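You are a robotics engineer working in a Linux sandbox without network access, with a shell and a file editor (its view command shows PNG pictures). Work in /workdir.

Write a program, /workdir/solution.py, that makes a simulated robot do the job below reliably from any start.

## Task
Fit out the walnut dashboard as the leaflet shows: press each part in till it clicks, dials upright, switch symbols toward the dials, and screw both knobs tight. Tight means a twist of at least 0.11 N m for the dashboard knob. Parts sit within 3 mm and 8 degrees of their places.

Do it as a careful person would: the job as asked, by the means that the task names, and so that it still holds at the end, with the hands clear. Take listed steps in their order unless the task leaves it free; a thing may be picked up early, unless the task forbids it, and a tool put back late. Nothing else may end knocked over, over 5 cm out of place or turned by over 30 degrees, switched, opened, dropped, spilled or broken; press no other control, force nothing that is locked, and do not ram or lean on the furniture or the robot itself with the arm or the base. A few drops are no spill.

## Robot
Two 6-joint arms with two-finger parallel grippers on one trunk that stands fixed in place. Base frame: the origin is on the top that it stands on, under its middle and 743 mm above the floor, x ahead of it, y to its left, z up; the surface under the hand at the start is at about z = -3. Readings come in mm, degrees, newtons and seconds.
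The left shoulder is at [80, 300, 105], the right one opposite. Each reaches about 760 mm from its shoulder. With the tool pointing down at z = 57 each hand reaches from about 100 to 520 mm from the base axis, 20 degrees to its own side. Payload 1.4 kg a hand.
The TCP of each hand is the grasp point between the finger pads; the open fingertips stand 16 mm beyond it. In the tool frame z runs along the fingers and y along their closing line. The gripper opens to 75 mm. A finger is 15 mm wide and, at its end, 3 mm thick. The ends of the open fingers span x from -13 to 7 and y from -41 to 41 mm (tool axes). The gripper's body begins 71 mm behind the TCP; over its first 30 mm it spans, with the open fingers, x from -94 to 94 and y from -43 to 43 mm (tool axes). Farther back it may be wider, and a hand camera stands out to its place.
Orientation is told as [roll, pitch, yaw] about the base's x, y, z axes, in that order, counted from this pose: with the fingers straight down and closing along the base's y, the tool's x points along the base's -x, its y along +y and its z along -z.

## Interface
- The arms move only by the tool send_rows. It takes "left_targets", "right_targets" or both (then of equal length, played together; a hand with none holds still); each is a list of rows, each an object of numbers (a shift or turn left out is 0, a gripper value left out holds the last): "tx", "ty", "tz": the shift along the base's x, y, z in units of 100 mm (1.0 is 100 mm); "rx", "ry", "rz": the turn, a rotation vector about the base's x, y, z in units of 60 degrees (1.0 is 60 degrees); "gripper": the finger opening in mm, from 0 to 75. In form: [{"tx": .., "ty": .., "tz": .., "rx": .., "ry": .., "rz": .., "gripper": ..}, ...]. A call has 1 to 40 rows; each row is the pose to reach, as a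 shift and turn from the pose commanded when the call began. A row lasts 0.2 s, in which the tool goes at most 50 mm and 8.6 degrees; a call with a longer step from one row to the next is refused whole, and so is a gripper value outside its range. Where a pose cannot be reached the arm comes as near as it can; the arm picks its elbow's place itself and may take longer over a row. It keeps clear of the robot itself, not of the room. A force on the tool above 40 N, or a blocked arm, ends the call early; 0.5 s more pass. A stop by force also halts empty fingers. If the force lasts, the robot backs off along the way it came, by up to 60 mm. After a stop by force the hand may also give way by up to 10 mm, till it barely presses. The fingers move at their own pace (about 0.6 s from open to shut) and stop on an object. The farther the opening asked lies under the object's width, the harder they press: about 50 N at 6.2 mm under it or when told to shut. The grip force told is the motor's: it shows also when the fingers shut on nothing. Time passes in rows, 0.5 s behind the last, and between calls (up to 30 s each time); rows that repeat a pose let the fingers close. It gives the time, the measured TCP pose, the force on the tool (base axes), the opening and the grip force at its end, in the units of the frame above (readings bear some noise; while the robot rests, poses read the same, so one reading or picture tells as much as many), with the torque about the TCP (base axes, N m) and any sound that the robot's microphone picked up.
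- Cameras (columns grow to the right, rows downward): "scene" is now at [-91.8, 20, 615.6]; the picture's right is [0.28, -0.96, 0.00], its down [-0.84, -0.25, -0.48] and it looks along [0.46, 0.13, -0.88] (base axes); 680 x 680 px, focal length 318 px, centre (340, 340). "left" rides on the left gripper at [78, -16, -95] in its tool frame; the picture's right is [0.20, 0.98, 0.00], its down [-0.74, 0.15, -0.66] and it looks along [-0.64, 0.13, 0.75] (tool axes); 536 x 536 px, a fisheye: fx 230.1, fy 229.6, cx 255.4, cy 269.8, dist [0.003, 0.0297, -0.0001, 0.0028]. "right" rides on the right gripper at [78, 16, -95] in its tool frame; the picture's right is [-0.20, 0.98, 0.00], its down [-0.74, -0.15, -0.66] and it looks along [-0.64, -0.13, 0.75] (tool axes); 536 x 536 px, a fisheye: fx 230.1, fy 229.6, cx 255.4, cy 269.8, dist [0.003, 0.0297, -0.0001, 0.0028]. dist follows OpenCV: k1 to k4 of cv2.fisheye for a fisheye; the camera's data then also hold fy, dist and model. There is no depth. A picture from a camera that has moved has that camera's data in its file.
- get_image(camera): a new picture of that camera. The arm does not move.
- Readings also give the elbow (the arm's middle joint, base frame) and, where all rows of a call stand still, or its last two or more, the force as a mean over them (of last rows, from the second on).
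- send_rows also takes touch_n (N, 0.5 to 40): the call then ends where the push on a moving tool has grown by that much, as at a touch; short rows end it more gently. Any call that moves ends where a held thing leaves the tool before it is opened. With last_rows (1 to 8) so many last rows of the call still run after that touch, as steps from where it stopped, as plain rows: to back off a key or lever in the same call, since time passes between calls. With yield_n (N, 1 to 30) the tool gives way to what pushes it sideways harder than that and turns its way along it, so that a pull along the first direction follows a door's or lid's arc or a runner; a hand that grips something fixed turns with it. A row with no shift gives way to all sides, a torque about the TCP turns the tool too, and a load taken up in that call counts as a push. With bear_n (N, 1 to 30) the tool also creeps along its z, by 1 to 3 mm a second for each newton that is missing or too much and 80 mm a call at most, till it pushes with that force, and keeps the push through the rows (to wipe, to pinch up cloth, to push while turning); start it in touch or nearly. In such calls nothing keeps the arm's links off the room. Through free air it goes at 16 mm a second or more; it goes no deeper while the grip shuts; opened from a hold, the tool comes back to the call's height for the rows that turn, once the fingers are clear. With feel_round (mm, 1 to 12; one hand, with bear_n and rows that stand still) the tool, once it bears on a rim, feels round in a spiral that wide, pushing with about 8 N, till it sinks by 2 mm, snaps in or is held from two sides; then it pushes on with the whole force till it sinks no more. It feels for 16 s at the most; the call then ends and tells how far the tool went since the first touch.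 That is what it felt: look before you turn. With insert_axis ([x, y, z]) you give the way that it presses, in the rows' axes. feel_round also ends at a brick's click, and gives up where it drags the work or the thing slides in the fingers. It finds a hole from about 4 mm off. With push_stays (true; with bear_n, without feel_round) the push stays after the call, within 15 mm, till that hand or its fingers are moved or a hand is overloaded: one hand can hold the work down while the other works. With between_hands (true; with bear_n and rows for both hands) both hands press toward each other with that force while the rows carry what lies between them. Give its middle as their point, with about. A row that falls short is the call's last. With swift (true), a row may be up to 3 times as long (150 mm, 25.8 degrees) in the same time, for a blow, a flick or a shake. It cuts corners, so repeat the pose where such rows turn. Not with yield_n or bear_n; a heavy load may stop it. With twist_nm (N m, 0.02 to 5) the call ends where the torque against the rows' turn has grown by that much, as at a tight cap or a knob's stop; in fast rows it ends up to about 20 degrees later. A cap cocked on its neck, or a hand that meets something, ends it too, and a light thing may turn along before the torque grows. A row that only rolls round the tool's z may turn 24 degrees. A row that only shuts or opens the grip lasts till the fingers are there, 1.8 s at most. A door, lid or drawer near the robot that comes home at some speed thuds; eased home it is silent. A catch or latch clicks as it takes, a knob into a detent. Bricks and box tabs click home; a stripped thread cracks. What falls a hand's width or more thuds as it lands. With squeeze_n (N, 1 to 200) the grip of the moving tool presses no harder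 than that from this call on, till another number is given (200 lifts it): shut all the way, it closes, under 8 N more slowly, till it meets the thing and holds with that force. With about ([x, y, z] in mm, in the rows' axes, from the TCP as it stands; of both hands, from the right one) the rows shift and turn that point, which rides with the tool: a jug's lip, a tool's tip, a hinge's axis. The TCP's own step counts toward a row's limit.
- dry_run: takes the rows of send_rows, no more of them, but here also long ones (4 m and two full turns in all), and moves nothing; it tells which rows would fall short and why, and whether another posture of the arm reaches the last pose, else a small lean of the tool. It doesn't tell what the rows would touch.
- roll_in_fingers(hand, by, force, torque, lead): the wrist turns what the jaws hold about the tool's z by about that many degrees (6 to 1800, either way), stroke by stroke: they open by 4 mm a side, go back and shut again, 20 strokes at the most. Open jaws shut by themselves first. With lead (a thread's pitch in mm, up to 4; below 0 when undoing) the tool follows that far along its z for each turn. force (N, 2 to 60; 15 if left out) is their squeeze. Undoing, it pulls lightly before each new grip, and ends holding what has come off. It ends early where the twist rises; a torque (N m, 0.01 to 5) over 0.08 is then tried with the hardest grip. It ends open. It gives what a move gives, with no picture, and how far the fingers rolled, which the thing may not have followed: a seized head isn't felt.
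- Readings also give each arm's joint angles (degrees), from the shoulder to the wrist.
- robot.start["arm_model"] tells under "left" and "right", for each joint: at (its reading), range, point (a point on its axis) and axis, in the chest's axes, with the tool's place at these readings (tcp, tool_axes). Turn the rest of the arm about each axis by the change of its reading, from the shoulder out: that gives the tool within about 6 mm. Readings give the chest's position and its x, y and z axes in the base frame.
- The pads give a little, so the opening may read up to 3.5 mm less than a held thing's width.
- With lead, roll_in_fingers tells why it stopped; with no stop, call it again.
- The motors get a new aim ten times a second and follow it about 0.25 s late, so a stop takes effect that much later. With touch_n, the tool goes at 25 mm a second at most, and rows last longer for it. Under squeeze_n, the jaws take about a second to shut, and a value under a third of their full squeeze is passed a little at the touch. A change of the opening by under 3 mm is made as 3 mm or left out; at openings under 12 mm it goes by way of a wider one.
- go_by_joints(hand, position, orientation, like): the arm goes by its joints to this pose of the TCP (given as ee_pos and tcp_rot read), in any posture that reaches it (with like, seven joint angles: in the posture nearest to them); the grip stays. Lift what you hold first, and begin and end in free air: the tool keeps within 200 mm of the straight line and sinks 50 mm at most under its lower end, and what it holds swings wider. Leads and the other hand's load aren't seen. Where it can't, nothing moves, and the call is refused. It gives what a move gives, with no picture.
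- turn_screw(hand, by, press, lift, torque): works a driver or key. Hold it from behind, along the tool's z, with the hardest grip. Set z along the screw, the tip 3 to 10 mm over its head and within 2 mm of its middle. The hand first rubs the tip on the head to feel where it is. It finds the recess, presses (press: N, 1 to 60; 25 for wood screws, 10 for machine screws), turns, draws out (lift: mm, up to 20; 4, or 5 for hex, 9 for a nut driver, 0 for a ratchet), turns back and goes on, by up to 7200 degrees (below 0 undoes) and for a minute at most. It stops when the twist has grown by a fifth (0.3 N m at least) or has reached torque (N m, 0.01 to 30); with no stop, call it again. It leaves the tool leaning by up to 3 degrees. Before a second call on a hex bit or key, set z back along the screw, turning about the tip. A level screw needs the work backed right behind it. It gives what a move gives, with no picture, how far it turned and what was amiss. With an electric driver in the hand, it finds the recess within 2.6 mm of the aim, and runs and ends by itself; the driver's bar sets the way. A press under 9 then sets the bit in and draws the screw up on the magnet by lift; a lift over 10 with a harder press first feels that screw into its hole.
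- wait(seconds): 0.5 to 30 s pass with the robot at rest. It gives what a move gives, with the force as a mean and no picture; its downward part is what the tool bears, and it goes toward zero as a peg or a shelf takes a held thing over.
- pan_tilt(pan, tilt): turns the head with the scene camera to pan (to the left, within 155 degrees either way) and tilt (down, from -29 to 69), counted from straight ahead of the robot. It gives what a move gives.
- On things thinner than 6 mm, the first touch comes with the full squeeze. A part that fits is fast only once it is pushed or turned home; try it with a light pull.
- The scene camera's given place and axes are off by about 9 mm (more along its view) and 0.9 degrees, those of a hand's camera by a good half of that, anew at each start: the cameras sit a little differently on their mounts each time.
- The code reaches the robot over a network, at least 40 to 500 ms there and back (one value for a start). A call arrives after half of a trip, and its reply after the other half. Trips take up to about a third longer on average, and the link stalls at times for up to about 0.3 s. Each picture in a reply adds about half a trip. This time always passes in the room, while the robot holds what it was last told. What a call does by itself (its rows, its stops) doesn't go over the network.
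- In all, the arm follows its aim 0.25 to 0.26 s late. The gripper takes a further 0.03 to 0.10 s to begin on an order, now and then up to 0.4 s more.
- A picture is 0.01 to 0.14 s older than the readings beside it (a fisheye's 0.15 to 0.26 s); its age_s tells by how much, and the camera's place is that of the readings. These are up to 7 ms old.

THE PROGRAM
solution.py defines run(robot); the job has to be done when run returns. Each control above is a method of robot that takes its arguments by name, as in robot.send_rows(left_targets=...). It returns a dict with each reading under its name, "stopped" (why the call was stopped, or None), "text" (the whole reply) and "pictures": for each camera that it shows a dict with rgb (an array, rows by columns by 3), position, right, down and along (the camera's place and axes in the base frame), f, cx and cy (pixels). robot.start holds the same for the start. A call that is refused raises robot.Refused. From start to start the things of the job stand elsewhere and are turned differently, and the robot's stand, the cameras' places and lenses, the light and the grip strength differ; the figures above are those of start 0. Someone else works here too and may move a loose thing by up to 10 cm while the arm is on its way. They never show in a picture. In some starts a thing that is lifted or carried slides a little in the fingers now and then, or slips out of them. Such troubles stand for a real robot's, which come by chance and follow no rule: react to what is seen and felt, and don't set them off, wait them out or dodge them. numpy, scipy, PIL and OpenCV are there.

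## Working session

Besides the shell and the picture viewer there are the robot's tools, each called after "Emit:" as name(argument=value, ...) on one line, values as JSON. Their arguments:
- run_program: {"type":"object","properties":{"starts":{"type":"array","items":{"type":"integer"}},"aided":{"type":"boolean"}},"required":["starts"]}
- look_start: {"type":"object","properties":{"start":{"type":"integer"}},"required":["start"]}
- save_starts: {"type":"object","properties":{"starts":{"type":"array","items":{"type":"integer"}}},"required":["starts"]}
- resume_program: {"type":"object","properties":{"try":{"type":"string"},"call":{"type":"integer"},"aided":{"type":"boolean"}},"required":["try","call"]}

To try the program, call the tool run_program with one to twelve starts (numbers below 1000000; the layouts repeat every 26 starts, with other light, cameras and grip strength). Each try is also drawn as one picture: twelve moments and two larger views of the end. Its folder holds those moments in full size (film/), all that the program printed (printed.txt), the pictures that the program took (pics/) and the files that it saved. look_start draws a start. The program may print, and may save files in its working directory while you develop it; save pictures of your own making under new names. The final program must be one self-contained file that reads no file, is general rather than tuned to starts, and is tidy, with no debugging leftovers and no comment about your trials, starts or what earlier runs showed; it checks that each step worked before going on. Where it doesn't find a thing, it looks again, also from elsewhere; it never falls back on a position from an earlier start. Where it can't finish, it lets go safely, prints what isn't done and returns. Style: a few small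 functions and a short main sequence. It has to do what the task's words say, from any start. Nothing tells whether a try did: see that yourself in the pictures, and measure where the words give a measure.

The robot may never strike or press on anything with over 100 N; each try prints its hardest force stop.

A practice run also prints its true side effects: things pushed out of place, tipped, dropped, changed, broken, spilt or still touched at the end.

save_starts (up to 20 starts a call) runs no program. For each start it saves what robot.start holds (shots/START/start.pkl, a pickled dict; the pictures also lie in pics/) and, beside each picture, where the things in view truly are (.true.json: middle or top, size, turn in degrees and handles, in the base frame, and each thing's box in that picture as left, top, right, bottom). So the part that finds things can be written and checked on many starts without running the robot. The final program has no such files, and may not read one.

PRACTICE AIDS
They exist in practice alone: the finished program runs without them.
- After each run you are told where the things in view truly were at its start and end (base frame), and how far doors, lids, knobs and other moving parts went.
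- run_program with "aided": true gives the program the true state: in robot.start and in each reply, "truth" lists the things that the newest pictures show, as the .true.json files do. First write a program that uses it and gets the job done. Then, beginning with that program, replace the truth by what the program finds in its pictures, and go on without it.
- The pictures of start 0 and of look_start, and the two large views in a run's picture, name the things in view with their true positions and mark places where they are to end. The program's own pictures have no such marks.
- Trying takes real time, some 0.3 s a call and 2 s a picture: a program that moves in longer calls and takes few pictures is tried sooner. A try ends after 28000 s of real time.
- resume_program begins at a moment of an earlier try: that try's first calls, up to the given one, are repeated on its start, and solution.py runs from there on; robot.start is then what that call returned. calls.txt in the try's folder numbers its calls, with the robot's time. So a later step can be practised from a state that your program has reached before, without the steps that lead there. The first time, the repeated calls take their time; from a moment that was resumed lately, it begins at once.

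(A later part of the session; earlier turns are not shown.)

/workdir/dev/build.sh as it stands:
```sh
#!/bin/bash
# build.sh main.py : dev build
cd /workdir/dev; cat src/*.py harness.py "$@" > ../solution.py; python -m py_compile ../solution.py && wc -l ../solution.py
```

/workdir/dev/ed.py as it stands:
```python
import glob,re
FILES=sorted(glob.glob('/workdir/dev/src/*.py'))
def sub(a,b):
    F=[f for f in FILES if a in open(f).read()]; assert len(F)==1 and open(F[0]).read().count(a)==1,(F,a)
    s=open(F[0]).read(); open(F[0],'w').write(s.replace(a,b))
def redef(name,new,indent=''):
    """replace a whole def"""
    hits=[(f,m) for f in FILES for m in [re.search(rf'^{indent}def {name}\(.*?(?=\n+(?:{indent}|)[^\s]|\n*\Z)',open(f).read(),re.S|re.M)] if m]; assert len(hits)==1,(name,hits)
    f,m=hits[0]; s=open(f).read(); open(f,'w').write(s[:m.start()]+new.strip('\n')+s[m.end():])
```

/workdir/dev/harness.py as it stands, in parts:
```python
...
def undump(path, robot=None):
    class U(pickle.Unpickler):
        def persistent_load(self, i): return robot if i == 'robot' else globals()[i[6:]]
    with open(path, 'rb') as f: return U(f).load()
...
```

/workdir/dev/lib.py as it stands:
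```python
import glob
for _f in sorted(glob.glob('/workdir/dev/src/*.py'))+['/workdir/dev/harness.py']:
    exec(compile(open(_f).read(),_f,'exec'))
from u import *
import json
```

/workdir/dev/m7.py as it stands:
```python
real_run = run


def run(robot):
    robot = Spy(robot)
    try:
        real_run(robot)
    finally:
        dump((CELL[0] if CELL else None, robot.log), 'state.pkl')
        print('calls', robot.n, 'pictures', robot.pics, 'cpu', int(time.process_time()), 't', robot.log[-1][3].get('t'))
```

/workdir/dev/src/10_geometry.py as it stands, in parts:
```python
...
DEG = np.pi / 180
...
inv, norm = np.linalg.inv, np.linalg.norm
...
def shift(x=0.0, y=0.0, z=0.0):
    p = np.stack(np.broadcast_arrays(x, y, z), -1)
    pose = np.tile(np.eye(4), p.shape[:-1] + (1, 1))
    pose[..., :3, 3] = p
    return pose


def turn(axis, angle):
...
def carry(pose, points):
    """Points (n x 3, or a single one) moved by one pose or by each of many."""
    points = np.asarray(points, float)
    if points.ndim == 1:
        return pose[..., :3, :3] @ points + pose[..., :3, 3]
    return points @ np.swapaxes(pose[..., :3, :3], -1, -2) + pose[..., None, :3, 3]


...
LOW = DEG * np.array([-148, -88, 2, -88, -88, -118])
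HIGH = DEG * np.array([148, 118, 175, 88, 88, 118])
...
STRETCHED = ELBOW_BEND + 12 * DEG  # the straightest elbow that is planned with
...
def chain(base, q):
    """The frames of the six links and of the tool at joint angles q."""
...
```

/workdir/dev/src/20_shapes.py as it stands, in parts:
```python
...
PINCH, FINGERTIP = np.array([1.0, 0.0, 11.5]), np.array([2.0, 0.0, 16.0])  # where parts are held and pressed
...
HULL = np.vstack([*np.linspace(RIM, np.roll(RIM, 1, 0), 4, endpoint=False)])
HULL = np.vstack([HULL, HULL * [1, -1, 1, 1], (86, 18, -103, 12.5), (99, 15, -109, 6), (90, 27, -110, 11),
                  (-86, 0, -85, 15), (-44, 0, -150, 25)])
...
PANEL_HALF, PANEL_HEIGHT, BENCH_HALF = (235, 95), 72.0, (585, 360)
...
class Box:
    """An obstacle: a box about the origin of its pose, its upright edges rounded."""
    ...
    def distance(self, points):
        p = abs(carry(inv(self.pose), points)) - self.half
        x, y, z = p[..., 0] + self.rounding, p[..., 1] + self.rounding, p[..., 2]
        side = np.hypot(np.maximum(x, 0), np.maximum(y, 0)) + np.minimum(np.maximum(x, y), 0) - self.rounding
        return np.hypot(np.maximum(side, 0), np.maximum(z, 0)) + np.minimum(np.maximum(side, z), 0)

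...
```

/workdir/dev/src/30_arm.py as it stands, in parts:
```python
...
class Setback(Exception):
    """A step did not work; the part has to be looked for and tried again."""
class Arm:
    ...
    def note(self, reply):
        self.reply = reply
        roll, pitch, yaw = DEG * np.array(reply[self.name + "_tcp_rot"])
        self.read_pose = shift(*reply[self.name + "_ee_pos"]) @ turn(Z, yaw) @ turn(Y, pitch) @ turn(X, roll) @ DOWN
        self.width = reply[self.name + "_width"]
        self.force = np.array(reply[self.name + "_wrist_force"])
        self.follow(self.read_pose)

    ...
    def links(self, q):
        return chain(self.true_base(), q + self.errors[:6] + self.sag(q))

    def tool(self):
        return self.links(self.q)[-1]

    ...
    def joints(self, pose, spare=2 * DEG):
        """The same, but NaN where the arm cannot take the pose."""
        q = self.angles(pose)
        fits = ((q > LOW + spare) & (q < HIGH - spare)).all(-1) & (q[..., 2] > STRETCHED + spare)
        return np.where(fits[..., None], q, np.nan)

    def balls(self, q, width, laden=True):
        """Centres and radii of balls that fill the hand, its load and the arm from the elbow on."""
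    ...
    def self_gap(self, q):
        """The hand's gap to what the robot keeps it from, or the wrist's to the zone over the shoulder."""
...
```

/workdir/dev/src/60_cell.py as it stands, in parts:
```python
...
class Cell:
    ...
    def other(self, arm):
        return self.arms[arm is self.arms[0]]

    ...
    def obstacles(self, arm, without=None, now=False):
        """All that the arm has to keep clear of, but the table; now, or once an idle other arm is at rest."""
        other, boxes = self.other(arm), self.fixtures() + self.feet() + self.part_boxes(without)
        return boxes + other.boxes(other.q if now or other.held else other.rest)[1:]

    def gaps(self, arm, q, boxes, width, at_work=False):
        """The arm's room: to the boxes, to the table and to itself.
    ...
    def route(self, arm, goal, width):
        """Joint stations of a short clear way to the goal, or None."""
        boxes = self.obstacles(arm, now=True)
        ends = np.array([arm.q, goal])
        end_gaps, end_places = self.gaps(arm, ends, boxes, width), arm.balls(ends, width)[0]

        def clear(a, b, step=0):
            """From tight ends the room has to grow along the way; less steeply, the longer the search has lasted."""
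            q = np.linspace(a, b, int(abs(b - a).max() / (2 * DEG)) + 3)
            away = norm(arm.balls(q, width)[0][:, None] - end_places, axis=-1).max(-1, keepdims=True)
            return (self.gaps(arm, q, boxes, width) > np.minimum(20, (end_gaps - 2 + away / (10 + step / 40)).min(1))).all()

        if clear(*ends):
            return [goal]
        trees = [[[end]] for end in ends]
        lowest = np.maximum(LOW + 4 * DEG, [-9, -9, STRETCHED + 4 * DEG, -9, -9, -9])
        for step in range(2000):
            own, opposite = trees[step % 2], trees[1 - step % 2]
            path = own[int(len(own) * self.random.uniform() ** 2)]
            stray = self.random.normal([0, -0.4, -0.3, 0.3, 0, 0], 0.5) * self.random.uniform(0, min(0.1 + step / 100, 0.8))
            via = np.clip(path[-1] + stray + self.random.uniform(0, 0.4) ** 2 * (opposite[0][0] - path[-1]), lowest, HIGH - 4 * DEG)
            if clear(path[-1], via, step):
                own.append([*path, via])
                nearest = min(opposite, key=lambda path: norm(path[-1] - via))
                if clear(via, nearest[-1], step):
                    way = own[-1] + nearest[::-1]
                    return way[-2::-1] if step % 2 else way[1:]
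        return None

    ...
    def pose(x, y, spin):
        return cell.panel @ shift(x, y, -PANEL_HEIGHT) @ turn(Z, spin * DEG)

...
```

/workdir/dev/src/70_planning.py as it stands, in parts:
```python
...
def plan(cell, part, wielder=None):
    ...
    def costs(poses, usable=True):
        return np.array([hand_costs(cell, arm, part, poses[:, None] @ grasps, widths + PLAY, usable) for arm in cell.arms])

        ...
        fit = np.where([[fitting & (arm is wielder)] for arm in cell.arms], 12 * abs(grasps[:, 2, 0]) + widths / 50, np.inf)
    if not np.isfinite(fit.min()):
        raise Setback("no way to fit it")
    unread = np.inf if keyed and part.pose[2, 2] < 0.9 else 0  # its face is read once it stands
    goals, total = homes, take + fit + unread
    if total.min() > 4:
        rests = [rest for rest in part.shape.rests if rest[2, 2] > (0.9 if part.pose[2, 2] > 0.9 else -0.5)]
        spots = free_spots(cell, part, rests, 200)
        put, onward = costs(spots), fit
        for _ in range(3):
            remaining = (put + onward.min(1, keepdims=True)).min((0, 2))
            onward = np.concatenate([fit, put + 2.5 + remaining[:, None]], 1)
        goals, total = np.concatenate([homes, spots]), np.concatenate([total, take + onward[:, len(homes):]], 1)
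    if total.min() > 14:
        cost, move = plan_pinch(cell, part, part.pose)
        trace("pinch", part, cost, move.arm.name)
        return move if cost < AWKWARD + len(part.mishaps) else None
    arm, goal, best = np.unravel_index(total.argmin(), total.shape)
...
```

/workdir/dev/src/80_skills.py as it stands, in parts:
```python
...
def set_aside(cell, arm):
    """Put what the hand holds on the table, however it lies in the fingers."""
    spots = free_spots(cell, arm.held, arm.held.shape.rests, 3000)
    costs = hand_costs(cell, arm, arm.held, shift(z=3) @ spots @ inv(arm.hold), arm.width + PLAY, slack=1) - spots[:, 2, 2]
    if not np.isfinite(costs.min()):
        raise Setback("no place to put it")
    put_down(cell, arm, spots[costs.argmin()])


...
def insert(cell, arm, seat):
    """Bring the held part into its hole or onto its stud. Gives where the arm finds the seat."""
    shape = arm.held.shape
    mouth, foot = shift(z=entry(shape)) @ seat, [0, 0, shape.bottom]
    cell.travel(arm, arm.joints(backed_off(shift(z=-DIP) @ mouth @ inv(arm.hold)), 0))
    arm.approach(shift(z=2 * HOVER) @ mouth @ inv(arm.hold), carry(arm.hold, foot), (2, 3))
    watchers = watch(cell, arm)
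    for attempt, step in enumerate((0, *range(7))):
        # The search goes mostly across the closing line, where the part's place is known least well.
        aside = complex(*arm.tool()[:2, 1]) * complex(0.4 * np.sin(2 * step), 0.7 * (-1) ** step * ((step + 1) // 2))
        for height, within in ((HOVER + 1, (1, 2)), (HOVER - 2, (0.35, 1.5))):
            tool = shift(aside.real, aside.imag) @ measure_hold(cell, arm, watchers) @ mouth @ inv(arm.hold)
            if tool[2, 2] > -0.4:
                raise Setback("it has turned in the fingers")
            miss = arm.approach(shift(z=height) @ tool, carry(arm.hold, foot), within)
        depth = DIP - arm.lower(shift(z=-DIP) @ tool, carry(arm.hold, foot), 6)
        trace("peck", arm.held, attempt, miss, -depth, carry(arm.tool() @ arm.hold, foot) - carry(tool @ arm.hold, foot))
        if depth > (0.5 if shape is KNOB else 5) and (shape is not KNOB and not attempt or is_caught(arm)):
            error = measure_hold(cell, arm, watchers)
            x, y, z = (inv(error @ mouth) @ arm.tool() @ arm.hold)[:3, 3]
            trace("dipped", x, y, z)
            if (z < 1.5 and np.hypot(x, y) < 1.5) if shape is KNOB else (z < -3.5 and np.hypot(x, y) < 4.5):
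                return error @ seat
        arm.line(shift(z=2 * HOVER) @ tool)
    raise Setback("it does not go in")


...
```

```bash
cd /workdir/dev; cat t10.py; cat t61.py; cat t62.py; cat data.py; python t61.py 022 024 2>&1 | tail -30
```

```text
# offline smoke test of the skills with vision stubbed
from data import *
from fake import Fake
import lib
n=int(sys.argv[1]); cell,V=surveyed(n); robot=cell.robot
lib.locate=lambda views,part,*a,**k:(1,part.pose); lib.facing=lambda v,p,pose:(pose,1)
g0=Arm.grip; W=[0]
def grip(s,o,**k): g0(s,o or W[0],**k)
Arm.grip=grip; p0=lib.pick
def pick(cell,part,m): W[0]=min(m.widths[1]-3,m.opening-6); p0(cell,part,m)
lib.pick=pick
d0=lib.put_down
def pd(cell,arm,goal): p=arm.held; d0(cell,arm,goal); p.pose=goal
lib.put_down=pd
t0=lib.twist; TW=[0]
lib.is_caught=lambda a:True
def tw(a,d,*x,**k): t0(a,d); TW[0]+=d; return .5*(TW[0]>400)
lib.twist=tw
R0=Cell.route; RT=[]
def rt(s,arm,goal,w):
    t=time.time(); r=R0(s,arm,goal,w); RT.append((time.time()-t,len(r or [])))
    if not r: print('NOROUTE',arm.name,arm.q/DEG,goal/DEG,s.gaps(arm,np.array([arm.q,goal]),s.obstacles(arm,now=True),w).ravel())
    return r
Cell.route=rt; lib.register=lambda c,v:v; lib.refine=lambda views,shape,pose,*a,**k:(pose,1); lib.dump=lambda *a:0
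lib.agreement=lambda v,p,poses,*a:np.zeros(len(poses))
if n==8: cell.parts[8].pose=shift(163,-310,cell.table)@turn(Z,.78)@LAMP.rests[0]
pr0=lib.press
def pr(cell,p):
    try: pr0(cell,p)
    except Setback as e:
        if 'click' not in str(e): raise
    p.done=True
lib.press=pr
os.makedirs(f'/tmp/f{n}',exist_ok=True); os.chdir(f'/tmp/f{n}') or ('/tmp'); open('trace.txt','w')
for a in cell.arms: a.line(shift(z=135 - a.tool()[2, 3]) @ a.tool())
t=time.time()
for i in list(map(int,sys.argv[2:])) or range(17):
    p=cell.parts[i]; TW[0]=0
    if p.pose is None: continue
    fit(cell,p)
    for a in cell.arms: a.held=None
    p.pose=cell.panel@shift(*p.place)
T=open('trace.txt').read()
RT=np.array(RT); print(n,'calls',robot.n,robot.pics,robot._r.rows,int(time.time()-t),RT.max(0),np.bincount(RT[:,1].astype(int)),'plans',T.count(' plan '),'pinches',[l for l in T.splitlines() if ' pinch ' in l])
from data import *
for d in sorted(sum((glob.glob(f'/workdir/runs/{a}*') for a in sys.argv[1:]),[])):
    if not os.path.exists(d+'/trace.txt') or 'left the tool' not in open(d+'/trace.txt').read(): continue
    try: cell,log=undump(d+'/state.pkl')[:2]
    except Exception as e: print(d,e); continue
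    for i,(n,nm,k,r) in enumerate(log):
        if 'left the tool' in (r.get('stopped') or ''):
            a=cell.arms['right_targets' in k]; rows=k[a.name+'_targets']; j=int(r['stopped'].split()[3])-1
            prev=[l[3] for l in log[:i] if l[1]!='get_image'][-1]
            a.note(prev); P0=carry(a.tool(),PINCH); w=a.width; gf=prev[a.name+'_grip_force']
            t0=min(prev['truth'],key=lambda t:norm(t['centre']-P0))
            a.note(r); T=a.tool(); P=carry(T,PINCH)
            v=np.array([rows[j][x]-rows[max(j-1,0)][x] for x in('tx','ty','tz')])*500
            old=[tuple(t['centre']) for l in log[:i] for t in l[3].get('truth') or [] if t['name']==t0['name']]
            after=[]
            for l in log[i:i+30]:
                for t in l[3].get('truth') or []:
                    if t['name']==t0['name'] and tuple(t['centre']) not in old and t['centre'] not in after: after.append(t['centre'])
            print(d[14:],n,t0['name'],'w',w,gf,'row',j+1,'/',len(rows),'at',P.round(),'z',T[:3,2].round(1),'v',v.round(),'->',[tuple(map(int,x)) for x in after[:2]])
from data import *
cell,log=undump('/workdir/runs/024_start56/state.pkl')
n,nm,k,r=log[1029]; p=np.array(log[1028][3]['left_ee_pos'])
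print([tuple((p+100*np.array([row[x] for x in('tx','ty','tz')])).round().astype(int).tolist()) for row in k['left_targets']]); print(r['text'][:900]); print(log[1028][3]['t'], cell.panel[:3,3])
# all laden travel: heights, durations
H=[];D=[]
for d in sorted(glob.glob('/workdir/runs/024_*')):
    cell,log=undump(d+'/state.pkl'); prev=None; tt=0; h=[]; L=0
    for n,nm,k,r in log:
        if nm=='get_image': continue
        if nm=='send_rows' and prev:
            a='left' if 'left_targets' in k else 'right'
            if prev[a+'_grip_force']>10 and prev[a+'_width']>6:
                P=np.array([prev[a+'_ee_pos']+100*np.array([row[x] for x in('tx','ty','tz')]) for row in k[a+'_targets']])
                l=norm(np.diff(P,axis=0),axis=1).sum()
                if l>60: h.append(int(P[:,2].max())); tt+=.2*len(P); L+=l
        prev=r
    print(d[14:],int(tt),int(L),sorted(h)[::-1][:14],int(np.median(h)))
from lib import *
def load(name,robot=None):
    cell,V,log,start=undump(f'/workdir/runs/{name}/state.pkl',robot)
    for a in cell.arms: a.held=None
    if name.startswith('007'):
        adjust(cell)
        for a in cell.arms:
            cell.sightings[a]=[]
            for v in V[a.name]: v.place(); sight_labels(cell,v,True)
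        adjust(cell); cell.leaflet = cell.panel @ shift(0, 203, -PANEL_HEIGHT)
        for v in V['survey']: v.screens=v.screens[:-3]+cell.screens()
    for k in V:
        for v in V[k]: v.place()
    spots=cell.bench(30).reshape(-1,3)
    for arm in cell.arms: arm.grey=np.median(np.vstack([sample(v.rgb,v.project(spots[v.shows(spots)])) for v in V['survey'] if v.arm is arm]),0).astype(np.float32)
    T={}
    for l in log:
        for t in l[3].get('truth') or []: T[(t['name'],*t['centre'])]=t
    return cell,V,list(T.values())
NAMES={'oil':(DIAL,'yellow'),'water':(DIAL,'blue'),'fuel':(DIAL,'green'),'amps':(DIAL,'red'),'air':(VENT,'black'),'lights':(SWITCH,'white'),'wipers':(SWITCH,'blue'),'hazard':(SWITCH,'red'),'fan':(SWITCH,'green'),'fog':(SWITCH,'yellow'),'green':(LAMP,'green'),'red':(LAMP,'red'),'blue':(LAMP,'blue'),'cigar':(LIGHTER,'chrome'),'drilled':(BLOCK,'wooden')}
def kind(t): return (KNOB,'black') if 'knob' in t['name'] else NAMES.get(t['name'].split()[0])
def draw(v,shape,pose,size=240,h=None,g=.75):
    c=v.project(carry(pose,shape.middle)); h=h or int(1.25*norm(shape.half)*235/norm(v.camera[:3,3]-carry(pose,shape.middle)))+4
    m=cv2.resize(cv2.getRectSubPix(v.rgb,(2*h,2*h),tuple(map(float,c))),(size,size),interpolation=cv2.INTER_CUBIC); m=(255*(m/255)**g).astype(np.uint8)
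    e=shape.aspect(carry(inv(pose),v.camera[:3,3]))[0]; P=carry(pose,shape.edges[e])
    for p,ok in zip(v.project(P),v.shows(P)): cv2.circle(m,(((p-c)*size/2/h+size/2-.5)*8).astype(int).tolist(),7,(255,0,255) if ok else (0,255,255),-1,cv2.LINE_AA,3)
    return m
def cell_of(run,n=0):
    F=sorted(glob.glob(f'/workdir/runs/{run}/c[0-9]*.pkl')); f=[x for x in F if int(x[-8:-4])<=n] or F[:1]
    return undump(f[-1]) if f else undump(f'/workdir/runs/{run}/state.pkl')[0]
def records(run,lo=0,hi=1e9,tags=None):
    cell=cell_of(run,9999); A={a.name:a for a in cell.arms}
    for f in sorted(glob.glob(f'/workdir/runs/{run}/tr/*.pkl')):
        n,tag=os.path.basename(f)[:-4].split('_')
        if not lo<=int(n)<=hi or (tags and tag not in tags): continue
        n,tag,shape,colour,pose,VV,keep,truth=undump(f); V=[]
        for d in VV: v=View.__new__(View); v.__dict__.update(d); v.arm=A[d['arm']]; V.append(v)
        yield types.SimpleNamespace(run=run,n=n,tag=tag,shape=shape,colour=colour,pose=pose,views=V,keep=keep,truth=truth)
def surveyed(n):
    """a fresh cell with the surveyed state of an old run"""
    from fake import Fake
    old,V=undump(glob.glob(f'/workdir/dev/S_0*_start{n}.pkl')[0])
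    cell=Cell(Spy(Fake(n))); cell.panel,cell.leaflet=old.panel,old.leaflet
    for a,b in zip(cell.arms,old.arms): a.errors=b.errors; a.grey=b.grey
    cell.parts=[Part(*j) for j in JOBS]+[Part(BLOCK,'wooden')]
    for p,o in zip(cell.parts,old.parts): p.pose=o.pose
    return cell,V
def boxes_on(v,boxes,c,h,size):
    px=v.project(c); m=cv2.resize(cv2.getRectSubPix(v.rgb,(2*h,2*h),tuple(map(float,px))),(size,size),interpolation=cv2.INTER_CUBIC); m=(255*(m/255)**.7).astype(np.uint8)
    for b in boxes:
        C=grid(*[(-1,1)]*3)
        for i,j in itertools.combinations(range(8),2):
            if abs(C[i]-C[j]).sum()==2: cv2.polylines(m,[(((v.project(carry(b.pose,np.linspace(C[i],C[j],30)*b.half))-px)*size/2/h+size/2)*8).astype(np.int32)],False,(255,0,255),1,cv2.LINE_AA,3)
    return m
022_start34 949 lights switch w 33.1 39.1 row 13 / 38 at [ 337. -448.  137.] z [ 0.2 -0.1 -1. ] v [40. 86. 16.] -> [(370, -469, 13), (369, -469, 13)]
022_start36 1172 cigar lighter w 25.8 32.2 row 7 / 21 at [225.  12. 134.] z [ 0.1  0.2 -1. ] v [ 148. -131.    6.] -> [(173, 97, 4)]
024_start53 965 fan switch w 33.2 34.9 row 9 / 18 at [342. -89.  99.] z [ 0.2  0.1 -1. ] v [-173.   96.    8.] -> [(350, -65, 6), (349, -65, 6)]
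024_start55 224 fuel dial gauge w 57.0 37.0 row 4 / 20 at [242. 632. 113.] z [ 0.1  0.  -1. ] v [ 145. -132.   24.] -> [(181, 689, 17)]
024_start56 178 water dial gauge w 57.0 39.1 row 5 / 5 at [148. 582.  71.] z [-0.1  0.  -1. ] v [0. 0. 0.] -> [(147, 576, 17), (148, 577, 47)]
024_start56 1030 fan switch w 33.2 34.3 row 40 / 40 at [137. 651. 141.] z [ 0.5  0.  -0.9] v [ -75.   -9. -141.] -> [(-107, 2366, -713), (-95, 2373, -733)]
024_start64 333 amps dial gauge w 57.1 35.1 row 8 / 18 at [257.   3. 151.] z [ 0.1  0.1 -1. ] v [ 139. -144.   25.] -> [(92, 9, 18)]
024_start64 378 amps dial gauge w 50.9 35.1 row 5 / 5 at [99.  4. 53.] z [-0.3 -0.  -0.9] v [0. 0. 0.] -> [(95, 7, 18), (96, 9, 46)]
024_start64 1399 cigar lighter w 25.7 35.5 row 33 / 40 at [ 195. -528.  101.] z [ 0.2  0.3 -0.9] v [-69.  35. -28.] -> [(230, -514, 9), (230, -515, 9)]
```

```bash
cd /workdir/dev; cat lib.py | head -20; cat fake.py; cat > t70.py <<'E'
# offline: laden path statistics
import sys
src=open('t10.py').read()
src=src.replace("os.makedirs(f'/tmp/f{n}'","""LAD=[]; s0=Arm.send
def send(s,poses,*a,**k):
    if s.held:
        P=np.array([carry(s.aim,PINCH)]+[carry(p,PINCH) for p in poses]); l=norm(np.diff(P,axis=0),axis=1).sum()
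        E=(np.array(BENCH_HALF)-abs(carry(inv(cell.panel),P)[:,:2])).min(1)
        if l>60: LAD.append((l,P[:,2].max(),E.min(),len(P)))
    return s0(s,poses,*a,**k)
Arm.send=send
os.makedirs(f'/tmp/f{n}'""")
exec(src)
L=np.array(LAD); print('   laden: n',len(L),'len',int(L[:,0].sum()),'rows',int(L[:,3].sum()),'heights',np.sort(L[:,1])[::-1][:8].astype(int),'median',int(np.median(L[:,1])),'edge',np.sort(L[:,2])[:6].astype(int))
E
(time python t70.py 4 2>&1 | tail -5) 2>&1 | grep -v '^$\|user\|sys' & (python t70.py 3 2>&1 | tail -5); wait
```

```text
import glob
for _f in sorted(glob.glob('/workdir/dev/src/*.py'))+['/workdir/dev/harness.py']:
    exec(compile(open(_f).read(),_f,'exec'))
from u import *
import json
# kinematic stand-in for offline smoke tests
from lib import *
class Fake:
    class Refused(Exception): pass
    def __init__(s,n):
        s.start=pickle.load(open(f'/workdir/shots/{n}/start.pkl','rb')); s.r={k:v for k,v in s.start.items() if k!='pictures'}; s.r['stopped']=None; s.r['text']=''; s.rows=0
        s.P={}
        for h in('left','right'):
            r,p,y=DEG*np.array(s.r[h+'_tcp_rot']); s.P[h]=shift(*s.r[h+'_ee_pos'])@turn(Z,y)@turn(Y,p)@turn(X,r)@DOWN
        s.P0=dict(s.P)
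    def go_by_joints(s,**k): return dict(s.r)
    def wait(s,**k): return dict(s.r)
    def get_image(s,camera):
        p=dict(s.start['pictures'][camera]); C=s.P[camera]@inv(s.P0[camera])@camera_pose(p)
        p.update(position=C[:3,3],right=C[:3,0],down=C[:3,1],along=C[:3,2]); return {'pictures':{camera:p}}
    def send_rows(s,**k):
        for h in('left','right'):
            if h+'_targets' in k:
                P0=s.P[h]; last=P0
                for r in k[h+'_targets']:
                    P=nudge(np.r_[0,0,0,np.array([r['rx'],r['ry'],r['rz']])*60*DEG])@P0; P[:3,3]=P0[:3,3]+100*np.array([r['tx'],r['ty'],r['tz']])
                    assert norm((P-last)[:3,3])<50 and norm(rotvec(P,last))<8.6*DEG,(P,last); last=P; s.rows+=1
                    if 'gripper' in r: s.r[h+'_width']=r['gripper']
                s.P[h]=last; s.r[h+'_ee_pos']=last[:3,3].tolist(); s.r[h+'_tcp_rot']=Rotation.from_matrix((last@DOWN)[:3,:3]).as_euler('xyz',True).tolist()
        return dict(s.r)
  File "<string>", line 5, in <module>
  File "/workdir/dev/data.py", line 42, in surveyed
    old,V=undump(glob.glob(f'/workdir/dev/S_0*_start{n}.pkl')[0])
                 ~~~~~~~~~~~~~~~~~~~~~~~~~~~~~~~~~~~~~~~~~~~~^^^
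IndexError: list index out of range
4 calls 1048 235 5870 90 [ 5.66 11.  ] [  0 101  15  20  17  14   9   4   1   1   0   1] plans 31 pinches ['624 pinch red switch 3.26 left']
   laden: n 32 len 19188 rows 759 heights [245 229 208 182 177 174 171 163] median 148 edge [35 47 62 65 65 89]
real	1m31.008s
```

```bash
cd /workdir/dev; ls S_0*; cat > e1.py <<'E'
from ed import *
sub("""        put, onward = costs(spots), fit
""","""        here, home = part.pose[:3, 3], homes[0, :3, 3]
        detours = norm(spots[:, :3, 3] - here, axis=1) + norm(spots[:, :3, 3] - home, axis=1) - norm(home - here)
        put, onward = costs(spots) + detours[:, None] / 800, fit
""")
sub("""    if not np.isfinite(costs.min()):
        raise Setback("no place to put it")
""","""    costs += norm(spots[:, :3, 3] - arm.tool()[:3, 3], axis=1) / 500
    if not np.isfinite(costs.min()):
        raise Setback("no place to put it")
""")
sub("""        if clear(*ends):
            return [goal]
        trees""","""        tools = arm.links(ends)[-1]
        for height in range(0, 220, 20):  # up, across and down, as low as will do
            way = [ends[0], *arm.joints(shift(z=np.maximum(0, height - tools[:, 2, 3])) @ tools, 0), goal]
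            if np.isfinite(way).all() and all(clear(a, b) for a, b in zip(way, way[1:])):
                return way[1:]
        trees""")
E
python e1.py; (python t70.py 4 2>&1 | tail -5) & (python t70.py 2 2>&1 | tail -5); wait
```

```text
S_007_start0.pkl
S_007_start10.pkl
S_007_start11.pkl
S_007_start5.pkl
S_011_start1.pkl
S_011_start12.pkl
S_011_start13.pkl
S_011_start2.pkl
S_011_start4.pkl
S_011_start6.pkl
S_011_start7.pkl
S_011_start8.pkl
S_011_start9.pkl
2 calls 1032 231 5677 122 [0.26 6.  ] [  0   0   1 159   7   3   1] plans 32 pinches []
   laden: n 31 len 12815 rows 622 heights [206 195 175 175 173 164 162 161] median 135 edge [ 80 106 110 117 121 137]
4 calls 1021 223 5774 130 [0.96 8.  ] [  0   0   0 168   2   4   3   1   2] plans 30 pinches ['621 pinch red switch 3.29 right']
   laden: n 30 len 13396 rows 680 heights [380 232 186 181 176 173 171 167] median 136 edge [35 35 64 73 79 92]
```

```bash
cd /workdir/dev; cat > e1.py <<'E'
from ed import *
redef('route','''
    def route(self, arm, goal, width):
        """Joint stations of a short clear way to the goal, or None."""
        boxes = self.obstacles(arm, now=True)
        ends = np.array([arm.q, goal])
        end_gaps, end_places, tools = self.gaps(arm, ends, boxes, width), arm.balls(ends, width)[0], arm.links(ends)[-1]

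        def clear(a, b, step=0):
            """The room has to grow away from tight ends, and a load to stay low; less so as the search goes on."""
            q = np.linspace(a, b, int(abs(b - a).max() / (2 * DEG)) + 3)
            places = arm.balls(q, width)[0]
            if arm.held and places[:, -1, 2].max() > 200 + step / 2:
                return False
            away = norm(places[:, None] - end_places, axis=-1).max(-1, keepdims=True)
            needed = np.minimum(20, (end_gaps - 2 + away / (10 + step / 40)).min(1))
            return (self.gaps(arm, q, boxes, width) > needed).all()

        if clear(*ends):
            return [goal]
        for height in range(60, 220, 20):  # up, across and down
            way = [ends[0], *arm.joints(shift(z=np.maximum(0, height - tools[:, 2, 3])) @ tools, 0), goal]
            if np.isfinite(way).all() and all(map(clear, way, way[1:])):
                return way[1:]
        return self.random_route(ends, clear)

    def random_route(self, ends, clear):
        """Grow clear ways from both ends till two of them can be joined."""
        trees = [[[end]] for end in ends]
        limits = np.maximum(LOW, [-9, -9, STRETCHED, -9, -9, -9]) + 4 * DEG, HIGH - 4 * DEG
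        for step in range(2000):
            own, opposite = trees[step % 2], trees[1 - step % 2]
            path = own[int(len(own) * self.random.uniform() ** 2)]
            stray = self.random.normal([0, -0.4, -0.3, 0.3, 0, 0], 0.5) * self.random.uniform(0, min(0.1 + step / 100, 0.8))
            via = np.clip(path[-1] + stray + self.random.uniform(0, 0.4) ** 2 * (opposite[0][0] - path[-1]), *limits)
            if clear(path[-1], via, step):
                own.append([*path, via])
                nearest = min(opposite, key=lambda path: norm(path[-1] - via))
                if clear(via, nearest[-1], step):
                    way = own[-1] + nearest[::-1]
                    return way[-2::-1] if step % 2 else way[1:]
        return None
''','    ')
E
python e1.py; sed -n '/def route/,/def travel/p' src/60_cell.py | tail -8; (for s in 4 6 9; do python t70.py $s 2>&1 | tail -5; done) & (for s in 12 13 5; do python t70.py $s 2>&1 | tail -5; done); wait
```

```text
                own.append([*path, via])
                nearest = min(opposite, key=lambda path: norm(path[-1] - via))
                if clear(via, nearest[-1], step):
                    way = own[-1] + nearest[::-1]
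                    return way[-2::-1] if step % 2 else way[1:]
        return None

    def travel(self, arm, goal, gripper=None):
4 calls 1057 227 5892 133 [ 1.57 10.  ] [  0 104   1  64   6   6   1   2   1   0   1] plans 32 pinches ['636 pinch red switch 3.29 right']
   laden: n 33 len 13511 rows 721 heights [219 200 198 188 186 182 181 171] median 145 edge [ 35  64  78  86  89 104]
12 calls 1016 231 5543 135 [1.58 8.  ] [ 0 80  1 70  3 10  5  1  1] plans 31 pinches []
   laden: n 31 len 13166 rows 664 heights [205 187 187 172 171 171 167 166] median 148 edge [ 35  79  88  97 104 113]
6 calls 990 225 5587 98 [2.04 8.  ] [ 0 79  1 72  4  7  2  2  3] plans 29 pinches []
   laden: n 29 len 12226 rows 604 heights [196 185 179 167 163 161 160 158] median 138 edge [101 102 105 107 119 121]
13 calls 1079 244 5840 155 [1.24 9.  ] [ 0 92  0 66 12  3  3  3  0  2] plans 32 pinches ['336 pinch red lamp 1.98 right', '863 pinch chrome lighter 3.59 right']
   laden: n 34 len 15030 rows 674 heights [314 222 209 197 197 186 183 174] median 150 edge [14 39 64 84 87 93]
9 calls 1032 232 5868 126 [0.26 6.  ] [ 0 99  1 73  5  3  3] plans 31 pinches []
   laden: n 31 len 12267 rows 609 heights [198 174 169 163 163 161 154 153] median 146 edge [ 77  79 108 116 137 159]
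5 calls 1043 232 5633 105 [ 1.43 11.  ] [ 0 80  0 67  6  3  5  5  2  0  1  1] plans 31 pinches []
   laden: n 31 len 14084 rows 726 heights [208 201 199 195 194 186 178 174] median 161 edge [ 55  61  79  84 102 102]
```

```bash
cd /workdir; grep -n "vent" runs/024_start76/trace.txt | cut -c1-200 | head -40; sed -n '/^96[0-9]/,/^99[0-9]/p' runs/024_start55/trace.txt | cut -c1-330 | head -20
```

```text
98:324 ==== black vent
99:326 inspect black vent 0.89 [332.1 481.5 21.4] tilt 0
100:326 plan black vent left 0.24 57.20 4 4 [345.6 327.7 59.4] tilt 0
101:329 before black vent 0.92 [331.9 480.9 22. ] tilt 0 moved [-0.2 -0.6 0.6] [0. 0. 0.]
102:332 before black vent 0.93 [331.8 480.9 22. ] tilt 0 moved [-0.2 -0.6 0.6] [0. 0. 0.]
103:338 grip black vent [-0.7 -0.2 0.7] 57.00 57.20
107:345 hold black vent 0.83 [346.9 327.8 104.6] tilt 1 moved [-1.1 -0.3 -0.6] [-0.2 -1.1 0. ]
110:348 hold black vent 0.79 [345.7 327.6 99.8] tilt 0 moved [-0. -0. 0.] [-0.1 0.1 0. ]
111:361 peck black vent 0 [-0.4 -0.1 0.1] -9.06 [-0. 0.1 -9.1]
114:363 hold black vent 0.84 [346. 327.5 84.6] tilt 1 moved [0. -0. 0.] [-0. -0.8 -0. ]
116:371 sink black vent 23 23 -0.32
118:380 press black vent left 1 [0.2 0.2 0.1] 19.22 [-1.4 -0.3 14.2]
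119:381 ==== black vent
120:383 inspect black vent 0.78 [423.2 298.5 21.4] tilt 0
121:383 plan black vent left 0.55 57.20 20 20 [360.5 -52. 59.4] tilt 0
122:386 before black vent 0.84 [423.2 297.7 21.8] tilt 0 moved [0. -0.8 0.4] [0. 0. 0.]
123:389 before black vent 0.87 [423.1 297.7 21.8] tilt 0 moved [-0. -0.9 0.4] [0. 0. 0.]
124:392 grip black vent [0.4 0.6 0.8] 57.00 57.20
128:399 hold black vent 0.79 [361.9 -56.7 102.9] tilt 16 moved [-0.3 -0.3 1.1] [0. -15.9 -0. ]
131:402 hold black vent 0.79 [371.2 -62.8 94. ] tilt 8 moved [0.4 -0.1 -0.4] [-0.1 0.3 0. ]
132:407 peck black vent 0 [-14.3 15.7 2.4] -1.89 [-0.6 0. -9.8]
135:410 hold black vent 0.82 [364.5 -59.2 91.5] tilt 34 moved [0.5 0. -1.1] [0.2 42.5 -0.1]
138:416 hold black vent 0.79 [361.3 -51.6 101.4] tilt 1 moved [0.1 0. -0.3] [0.1 0.9 -0.1]
139:428 peck black vent 1 [1. 0.4 -0.7] -2.11 [-0.8 0.4 -2. ]
142:431 hold black vent 0.79 [358. -50. 97.6] tilt 1 moved [0. 0. 0.] [-0. -0. 0.]
145:436 hold black vent 0.81 [361. -53.3 101.9] tilt 1 moved [-0.1 0. -0.3] [0. -0.9 -0. ]
146:448 peck black vent 2 [-1.4 -0.1 -0.4] -1.19 [-1.3 1.1 -1.2]
149:451 hold black vent 0.76 [359.4 -50.6 97.5] tilt 1 moved [0. 0. 0.4] [-0.1 0.8 0.1]
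152:454 hold black vent 0.83 [360.1 -51.3 99.9] tilt 1 moved [0.1 -0. -0. ] [-0. 0.1 0. ]
153:466 peck black vent 3 [-0. 0.3 -0.7] -10.00 [0.5 0.6 -10. ]
154:469 caught black vent 3.46
157:471 hold black vent 0.70 [360.6 -51.5 82.3] tilt 5 moved [0.9 0. -0.1] [0. -4.2 -0. ]
159:477 sink black vent 21 17 -0.33
161:489 press black vent right 1 [-0. -1. 0.] 33.03 [-1.4 -1. 14.7]
961 inspect white switch 0.72 [124.4 19.4 9.3] tilt 84
963 inspect white switch 0.59 [124.9 19.2 9.3] tilt 84
963 plan white switch right 7.89 33.60 4 4 [217.7 -161. 9.3] tilt 84
970 before white switch 0.77 [125.8 18.2 9.3] tilt 84 moved [0.9 -0.9 -0. ] [-0. 0. 0.3]
972 ! send_rows None right hand out of reach, approached as far as the arm can: row 1 (row 1: the arm would meet the robot's body; short by 8.0 mm and 1.0 degrees)
973 ! send_rows None right hand out of reach, approached as far as the arm can: row 1 (row 1: the arm would meet the robot's body; short by 9.0 mm and 1.0 degrees)
974 ! send_rows None right hand out of reach, approached as far as the arm can: row 1 (row 1: the arm would meet the robot's body; short by 9.0 mm and 1.0 degrees)
975 ! send_rows None right hand out of reach, approached as far as the arm can: row 1 (row 1: the arm would meet the robot's body; short by 9.0 mm and 1.0 degrees)
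976 ! send_rows None right hand out of reach, approached as far as the arm can: row 1 (row 1: the arm would meet the robot's body; short by 9.0 mm and 1.0 degrees)
977 ! send_rows None right hand out of reach, approached as far as the arm can: row 1 (row 1: the arm would meet the robot's body; short by 8.0 mm and 1.0 degrees)
978 before white switch 0.69 [125.3 18.5 9.4] tilt 84 moved [0.4 -0.6 0. ] [-0. 0. 0.3]
979 ! send_rows None right hand out of reach, approached as far as the arm can: row 1 (row 1: the arm would meet the robot's body; short by 6.0 mm and 1.0 degrees)
980 grip white switch [-5.9 -2.8 -19.4] 0.00 33.60
982 SETBACK white switch the fingers missed it
986 inspect white switch 0.67 [119.4 18.1 9.3] tilt 84
988 inspect white switch 0.60 [119.8 17.9 9.3] tilt 84
988 plan white switch left 8.28 33.60 8 8 [3.7 519.2 9.3] tilt 84
991 before white switch 0.81 [120.8 17. 8.9] tilt 84 moved [0.9 -0.9 -0.4] [-0. -0. 0.]
```

```bash
cd /workdir/dev; cat > t71.py <<'E'
from data import *
R=[]
for d in sorted(glob.glob('/workdir/runs/02[0-4]_*')):
    try: cell,log=undump(d+'/state.pkl')[:2]
    except Exception as e: continue
    if cell is None: continue
    post=Box(turn(Y, -12 * DEG) @ shift(z=300), (40, 40, 300), 30); foot=Box(shift(z=cell.table + 20), (60, 60, 20), 60)
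    for n,nm,k,r in log:
        if nm!='send_rows': continue
        a=cell.arms['right_targets' in k]; a.note(r); L=chain(a.base,a.q); hull=HULL*[1,-a.side,1,1]; P=carry(L[6],hull[:,:3])
        g=post.distance(P)-hull[:,3]; g2=foot.distance(P)-hull[:,3]; body="robot's body" in r['text']
        C,Rr=a.balls(a.q,a.width,False); g3=post.distance(C)-Rr
        if g.min()<25 or g3.min()<20 : R.append((g.min(),d[14:],n,a.name,body,round(g2.min()),P[g.argmin()].round(),hull[g.argmin()].round(),round(g3.min()),C[g3.argmin()].round(),round(float(a.self_gap(a.q[None])[0]))))
R.sort(key=lambda x:x[0])
for x in R[:25]: print(round(x[0]),*x[1:])
print()
for x in R[25:]:
    if x[4]: print(round(x[0]),*x[1:])
E
python t71.py 2>&1 | tail -50
```

```text
-24 024_start53 479 right False -7 [ -9. -28. 103.] [-87. -56. -57.  12.] 10 [ -2. -63. 111.] 24
-23 024_start53 483 right False -7 [ -9. -28. 103.] [-87. -56. -57.  12.] 11 [ -2. -63. 111.] 24
-23 024_start53 482 right False -7 [ -9. -29. 102.] [-87. -56. -57.  12.] 11 [ -2. -64. 111.] 24
-23 024_start53 480 right False -7 [-10. -29. 103.] [-87. -56. -57.  12.] 11 [ -2. -64. 111.] 24
-23 024_start53 478 right False -7 [ -9. -29. 105.] [-87. -56. -57.  12.] 11 [ -2. -63. 114.] 25
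-23 024_start53 484 right False -7 [ -8. -28. 103.] [-87. -56. -57.  12.] 10 [ -3. -59.  93.] 24
-23 024_start53 481 right False -7 [ -9. -29. 102.] [-87. -56. -57.  12.] 11 [ -2. -64. 111.] 24
-23 024_start53 475 right False -4 [ -9. -28. 115.] [-87. -56. -57.  12.] 11 [ -2. -63. 123.] 30
-23 024_start53 476 right False -3 [ -9. -29. 112.] [-87. -56. -57.  12.] 11 [ -2. -64. 120.] 28
-22 024_start53 477 right False -5 [ -9. -29. 109.] [-87. -56. -57.  12.] 12 [ -2. -64. 117.] 26
-16 024_start53 474 right False 10 [ -1. -28. 139.] [-87. -56. -57.  12.] 14 [  5. -62. 148.] 42
-16 024_start53 485 right False 8 [ -2. -31. 133.] [-87. -56. -57.  12.] 14 [  2. -61. 124.] 37
-9 022_start33 1005 left False 17 [ 13. -22. 101.] [  4. -62. -55.   6.] 16 [ 41. -40. 101.] 57
-8 022_start36 1154 right False 2 [23. 20. 67.] [  4.  62. -55.   6.] 15 [53. 10. 82.] 57
-8 022_start36 1158 right False 2 [23. 21. 66.] [  4.  62. -55.   6.] 14 [51. 27. 69.] 57
-8 022_start36 1157 right False 2 [23. 21. 66.] [  4.  62. -55.   6.] 15 [53. 11. 81.] 57
-7 022_start36 1155 right False 3 [23. 22. 66.] [  4.  62. -55.   6.] 15 [53. 12. 81.] 57
-7 022_start33 1004 left False 7 [  9. -35.  76.] [  4. -62. -55.   6.] 17 [ 37. -52.  76.] 46
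-7 022_start36 1152 right False 6 [23. 19. 74.] [  4.  62. -55.   6.] 16 [53.  9. 89.] 57
-7 022_start36 1153 right False 5 [23. 21. 70.] [  4.  62. -55.   6.] 16 [53. 11. 85.] 57
-7 022_start36 1151 right False 7 [23. 18. 76.] [  4.  62. -55.   6.] 17 [53.  8. 91.] 57
-7 022_start33 1000 left False 8 [ 10. -34.  78.] [  4. -62. -55.   6.] 22 [ 50. -41.  91.] 47
-7 022_start36 1156 right False 3 [23. 22. 66.] [  4.  62. -55.   6.] 15 [54. 12. 81.] 57
-7 022_start33 1001 left False 7 [ 10. -35.  76.] [  4. -62. -55.   6.] 21 [ 49. -42.  90.] 46
-6 022_start33 999 left False 11 [ 11. -34.  82.] [  4. -62. -55.   6.] 23 [ 51. -41.  96.] 46

5 024_start55 974 right True 33 [ 36.   4. 106.] [-87.  56. -57.  12.] 22 [ 52.   1. 103.] 57
5 024_start55 975 right True 33 [ 36.   4. 106.] [-87.  56. -57.  12.] 22 [ 52.   1. 103.] 57
5 024_start55 976 right True 33 [ 36.   3. 106.] [-87.  56. -57.  12.] 22 [ 52.   1. 103.] 57
5 024_start55 977 right True 33 [ 36.   3. 106.] [-87.  56. -57.  12.] 22 [ 52.   1. 103.] 57
5 024_start55 972 right True 33 [ 36.   4. 106.] [-87.  56. -57.  12.] 22 [ 52.   1. 104.] 57
5 024_start55 973 right True 33 [ 36.   4. 106.] [-87.  56. -57.  12.] 22 [ 52.   1. 104.] 57
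5 024_start55 979 right True 33 [ 36.   4. 106.] [-87.  56. -57.  12.] 22 [ 52.   1. 103.] 57
```

```bash
cd /workdir/dev; cat > t72.py <<'E'
from data import *
for d,N in (('024_start55',(969,971,972,979,995,1000)),('024_start53',(479,)),('022_start36',(1154,)),('022_start33',(1005,1004))):
    cell,log=undump('/workdir/runs/'+d+'/state.pkl')[:2]
    for n,nm,k,r in log:
        if n in N and nm=='send_rows':
            a=cell.arms['right_targets' in k]; a.note(r); L=chain(a.base,a.q); o=cell.other(a); o.note(r)
            print(d,n,a.name,'body' in r['text'],(a.q/DEG).round(),(o.q/DEG).round(),[l[:3,3].round() for l in L[2:]],'x',L[6][:3,0],'y',L[6][:3,1],'z',L[6][:3,2],a.width)
E
python t72.py 2>&1 | tail -20; ls /workdir/runs/024_start55/tr | grep -A3 0963
```

```text
024_start55 969 right False [ 83.  13. 103.  58.  -6. -79.] [ 24. -35. 109.  60.  -1.  -0.] [array([  70., -220.,  362.]), array([101.,  24., 305.]), array([102.,  31., 231.]), array([102.,  31., 231.]), array([128.,  33.,  61.])] x [ 0.94 -0.31 -0.12] y [-0.32 -0.95 -0.06] z [-0.1   0.1  -0.99] 49.4
024_start55 971 right False [ 83.  14. 106.  54.  -5. -79.] [ 24. -35. 109.  60.  -1.  -0.] [array([  71., -216.,  361.]), array([101.,  24., 288.]), array([102.,  31., 215.]), array([102.,  31., 215.]), array([133.,  36.,  45.])] x [ 0.95 -0.31 -0.1 ] y [-0.32 -0.94 -0.08] z [-0.07  0.11 -0.99] 49.4
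024_start55 972 right True [ 83.  14. 106.  54.  -5. -79.] [ 24. -35. 109.  60.  -1.  -0.] [array([  71., -216.,  361.]), array([101.,  24., 288.]), array([102.,  31., 215.]), array([102.,  31., 215.]), array([133.,  36.,  45.])] x [ 0.95 -0.31 -0.1 ] y [-0.32 -0.94 -0.08] z [-0.07  0.11 -0.99] 49.4
024_start55 979 right True [ 83.  14. 106.  54.  -5. -79.] [ 24. -35. 109.  60.  -1.  -0.] [array([  71., -216.,  361.]), array([101.,  24., 288.]), array([102.,  31., 214.]), array([102.,  31., 214.]), array([133.,  36.,  45.])] x [ 0.95 -0.31 -0.1 ] y [-0.32 -0.94 -0.08] z [-0.07  0.11 -0.99] 49.4
024_start55 995 left False [-72.  11. 116.  47.  -4. -39.] [-24. -35. 110.  60.   1.   0.] [array([ 82., 233., 364.]), array([155.,  13., 265.]), array([157.,   5., 192.]), array([157.,   5., 192.]), array([138.,  14.,  21.])] x [-0.83  0.53 -0.13] y [ 0.54  0.84 -0.02] z [ 0.1  -0.09 -0.99] 49.8
024_start55 1000 left False [107.  -4. 130.  46.  -4. -21.] [-24. -35. 110.  60.   1.   0.] [array([ 60., 300., 368.]), array([ -8., 525., 276.]), array([-12., 535., 202.]), array([-12., 535., 202.]), array([ -2., 521.,  31.])] x [ 0.61 -0.78 -0.16] y [-0.79 -0.61  0.01] z [-0.1   0.12 -0.99] 33.1
024_start53 479 right False [ 92. -14. 140.  47. -16. -76.] [ 25. -35. 110.  60.  -0.   0.] [array([  62., -344.,  361.]), array([  52., -111.,  265.]), array([  52., -102.,  191.]), array([  52., -102.,  191.]), array([ 46., -92.,  20.])] x [ 0.94 -0.17 -0.3 ] y [-0.19 -0.98 -0.05] z [-0.28  0.1  -0.95] 17.6
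022_start36 1154 right False [ 83.  -2. 143. -12. -10.  -2.] [ 25. -35. 110.  60.   0.   1.] [array([  61., -290.,  369.]), array([ 87., -91., 216.]), array([ 95., -35., 169.]), array([ 95., -35., 169.]), array([80., 67., 31.])] x [-0.04 -0.63 -0.78] y [-1.   -0.03  0.08] z [-0.08  0.78 -0.62] 25.5
022_start33 1004 left False [-84.   9. 126.   4.  29.  23.] [-25. -36. 110.  60.   0.   1.] [array([ 67., 240., 366.]), array([ 90.,  24., 237.]), array([ 96., -24., 181.]), array([ 96., -24., 181.]), array([  40., -102.,   38.])] x [ 0.28  0.6  -0.75] y [ 0.87 -0.5  -0.07] z [-0.41 -0.63 -0.66] 49.0
022_start33 1005 left False [-83.   4. 124.  11.  29.  24.] [-25. -36. 110.  60.   0.   1.] [array([ 65., 262., 368.]), array([ 93.,  34., 263.]), array([ 99., -13., 207.]), array([ 99., -13., 207.]), array([ 43., -90.,  63.])] x [ 0.28  0.61 -0.74] y [ 0.87 -0.49 -0.07] z [-0.41 -0.62 -0.67] 49.0
0963_inspect.pkl
0970_before.pkl
0978_before.pkl
0986_inspect.pkl
```

```bash
cd /workdir/dev; cat > e1.py <<'E'
from ed import *
sub("""            if tool[2, 2] > -0.4:
                raise Setback("it has turned in the fingers")""","""            if tool[2, 2] > -0.4 or np.isnan(arm.joints(tool, 0)).any():
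                raise Setback("it has turned too far in the fingers")""")
E
python e1.py; (python t10.py 8 2>&1 | tail -5) & (time python t67.py 0 '024_start55' 2>&1 | tail -20); wait; ./build.sh m7.py
```

```text
8 calls 1116 251 6426 347 [11.74 16.  ] [ 0 89  1 83  6  7  3  4  5  0  1  0  0  0  0  0  1] plans 32 pinches ['402 pinch blue lamp 62.95 right', '426 pinch blue lamp 62.42 right', '450 pinch blue lamp 63.10 right', '479 pinch blue lamp 6.53 right', '508 pinch blue lamp 4.07 left', '676 pinch blue switch 4.55 right']
024_start55 96 11 97 []
024_start55 627 11 62 []
024_start55 1511 10 101 [('chrome lighter', [86.0, -378.0, 10.0], [[58.0, 4.0, 10.0]]), ('black knob', [287.0, -206.0, 11.0], [[602.0, -74.0, 11.0]])]
024_start55 1571 11 103 [('chrome lighter', [86.0, -378.0, 10.0], [[58.0, 4.0, 10.0]])]
024_start55 1631 10 69 [('chrome lighter', [86.0, -378.0, 10.0], [[58.0, 4.0, 10.0]])]
1822 ../solution.py
real	7m15.560s
user	7m40.615s
sys	0m0.582s
```

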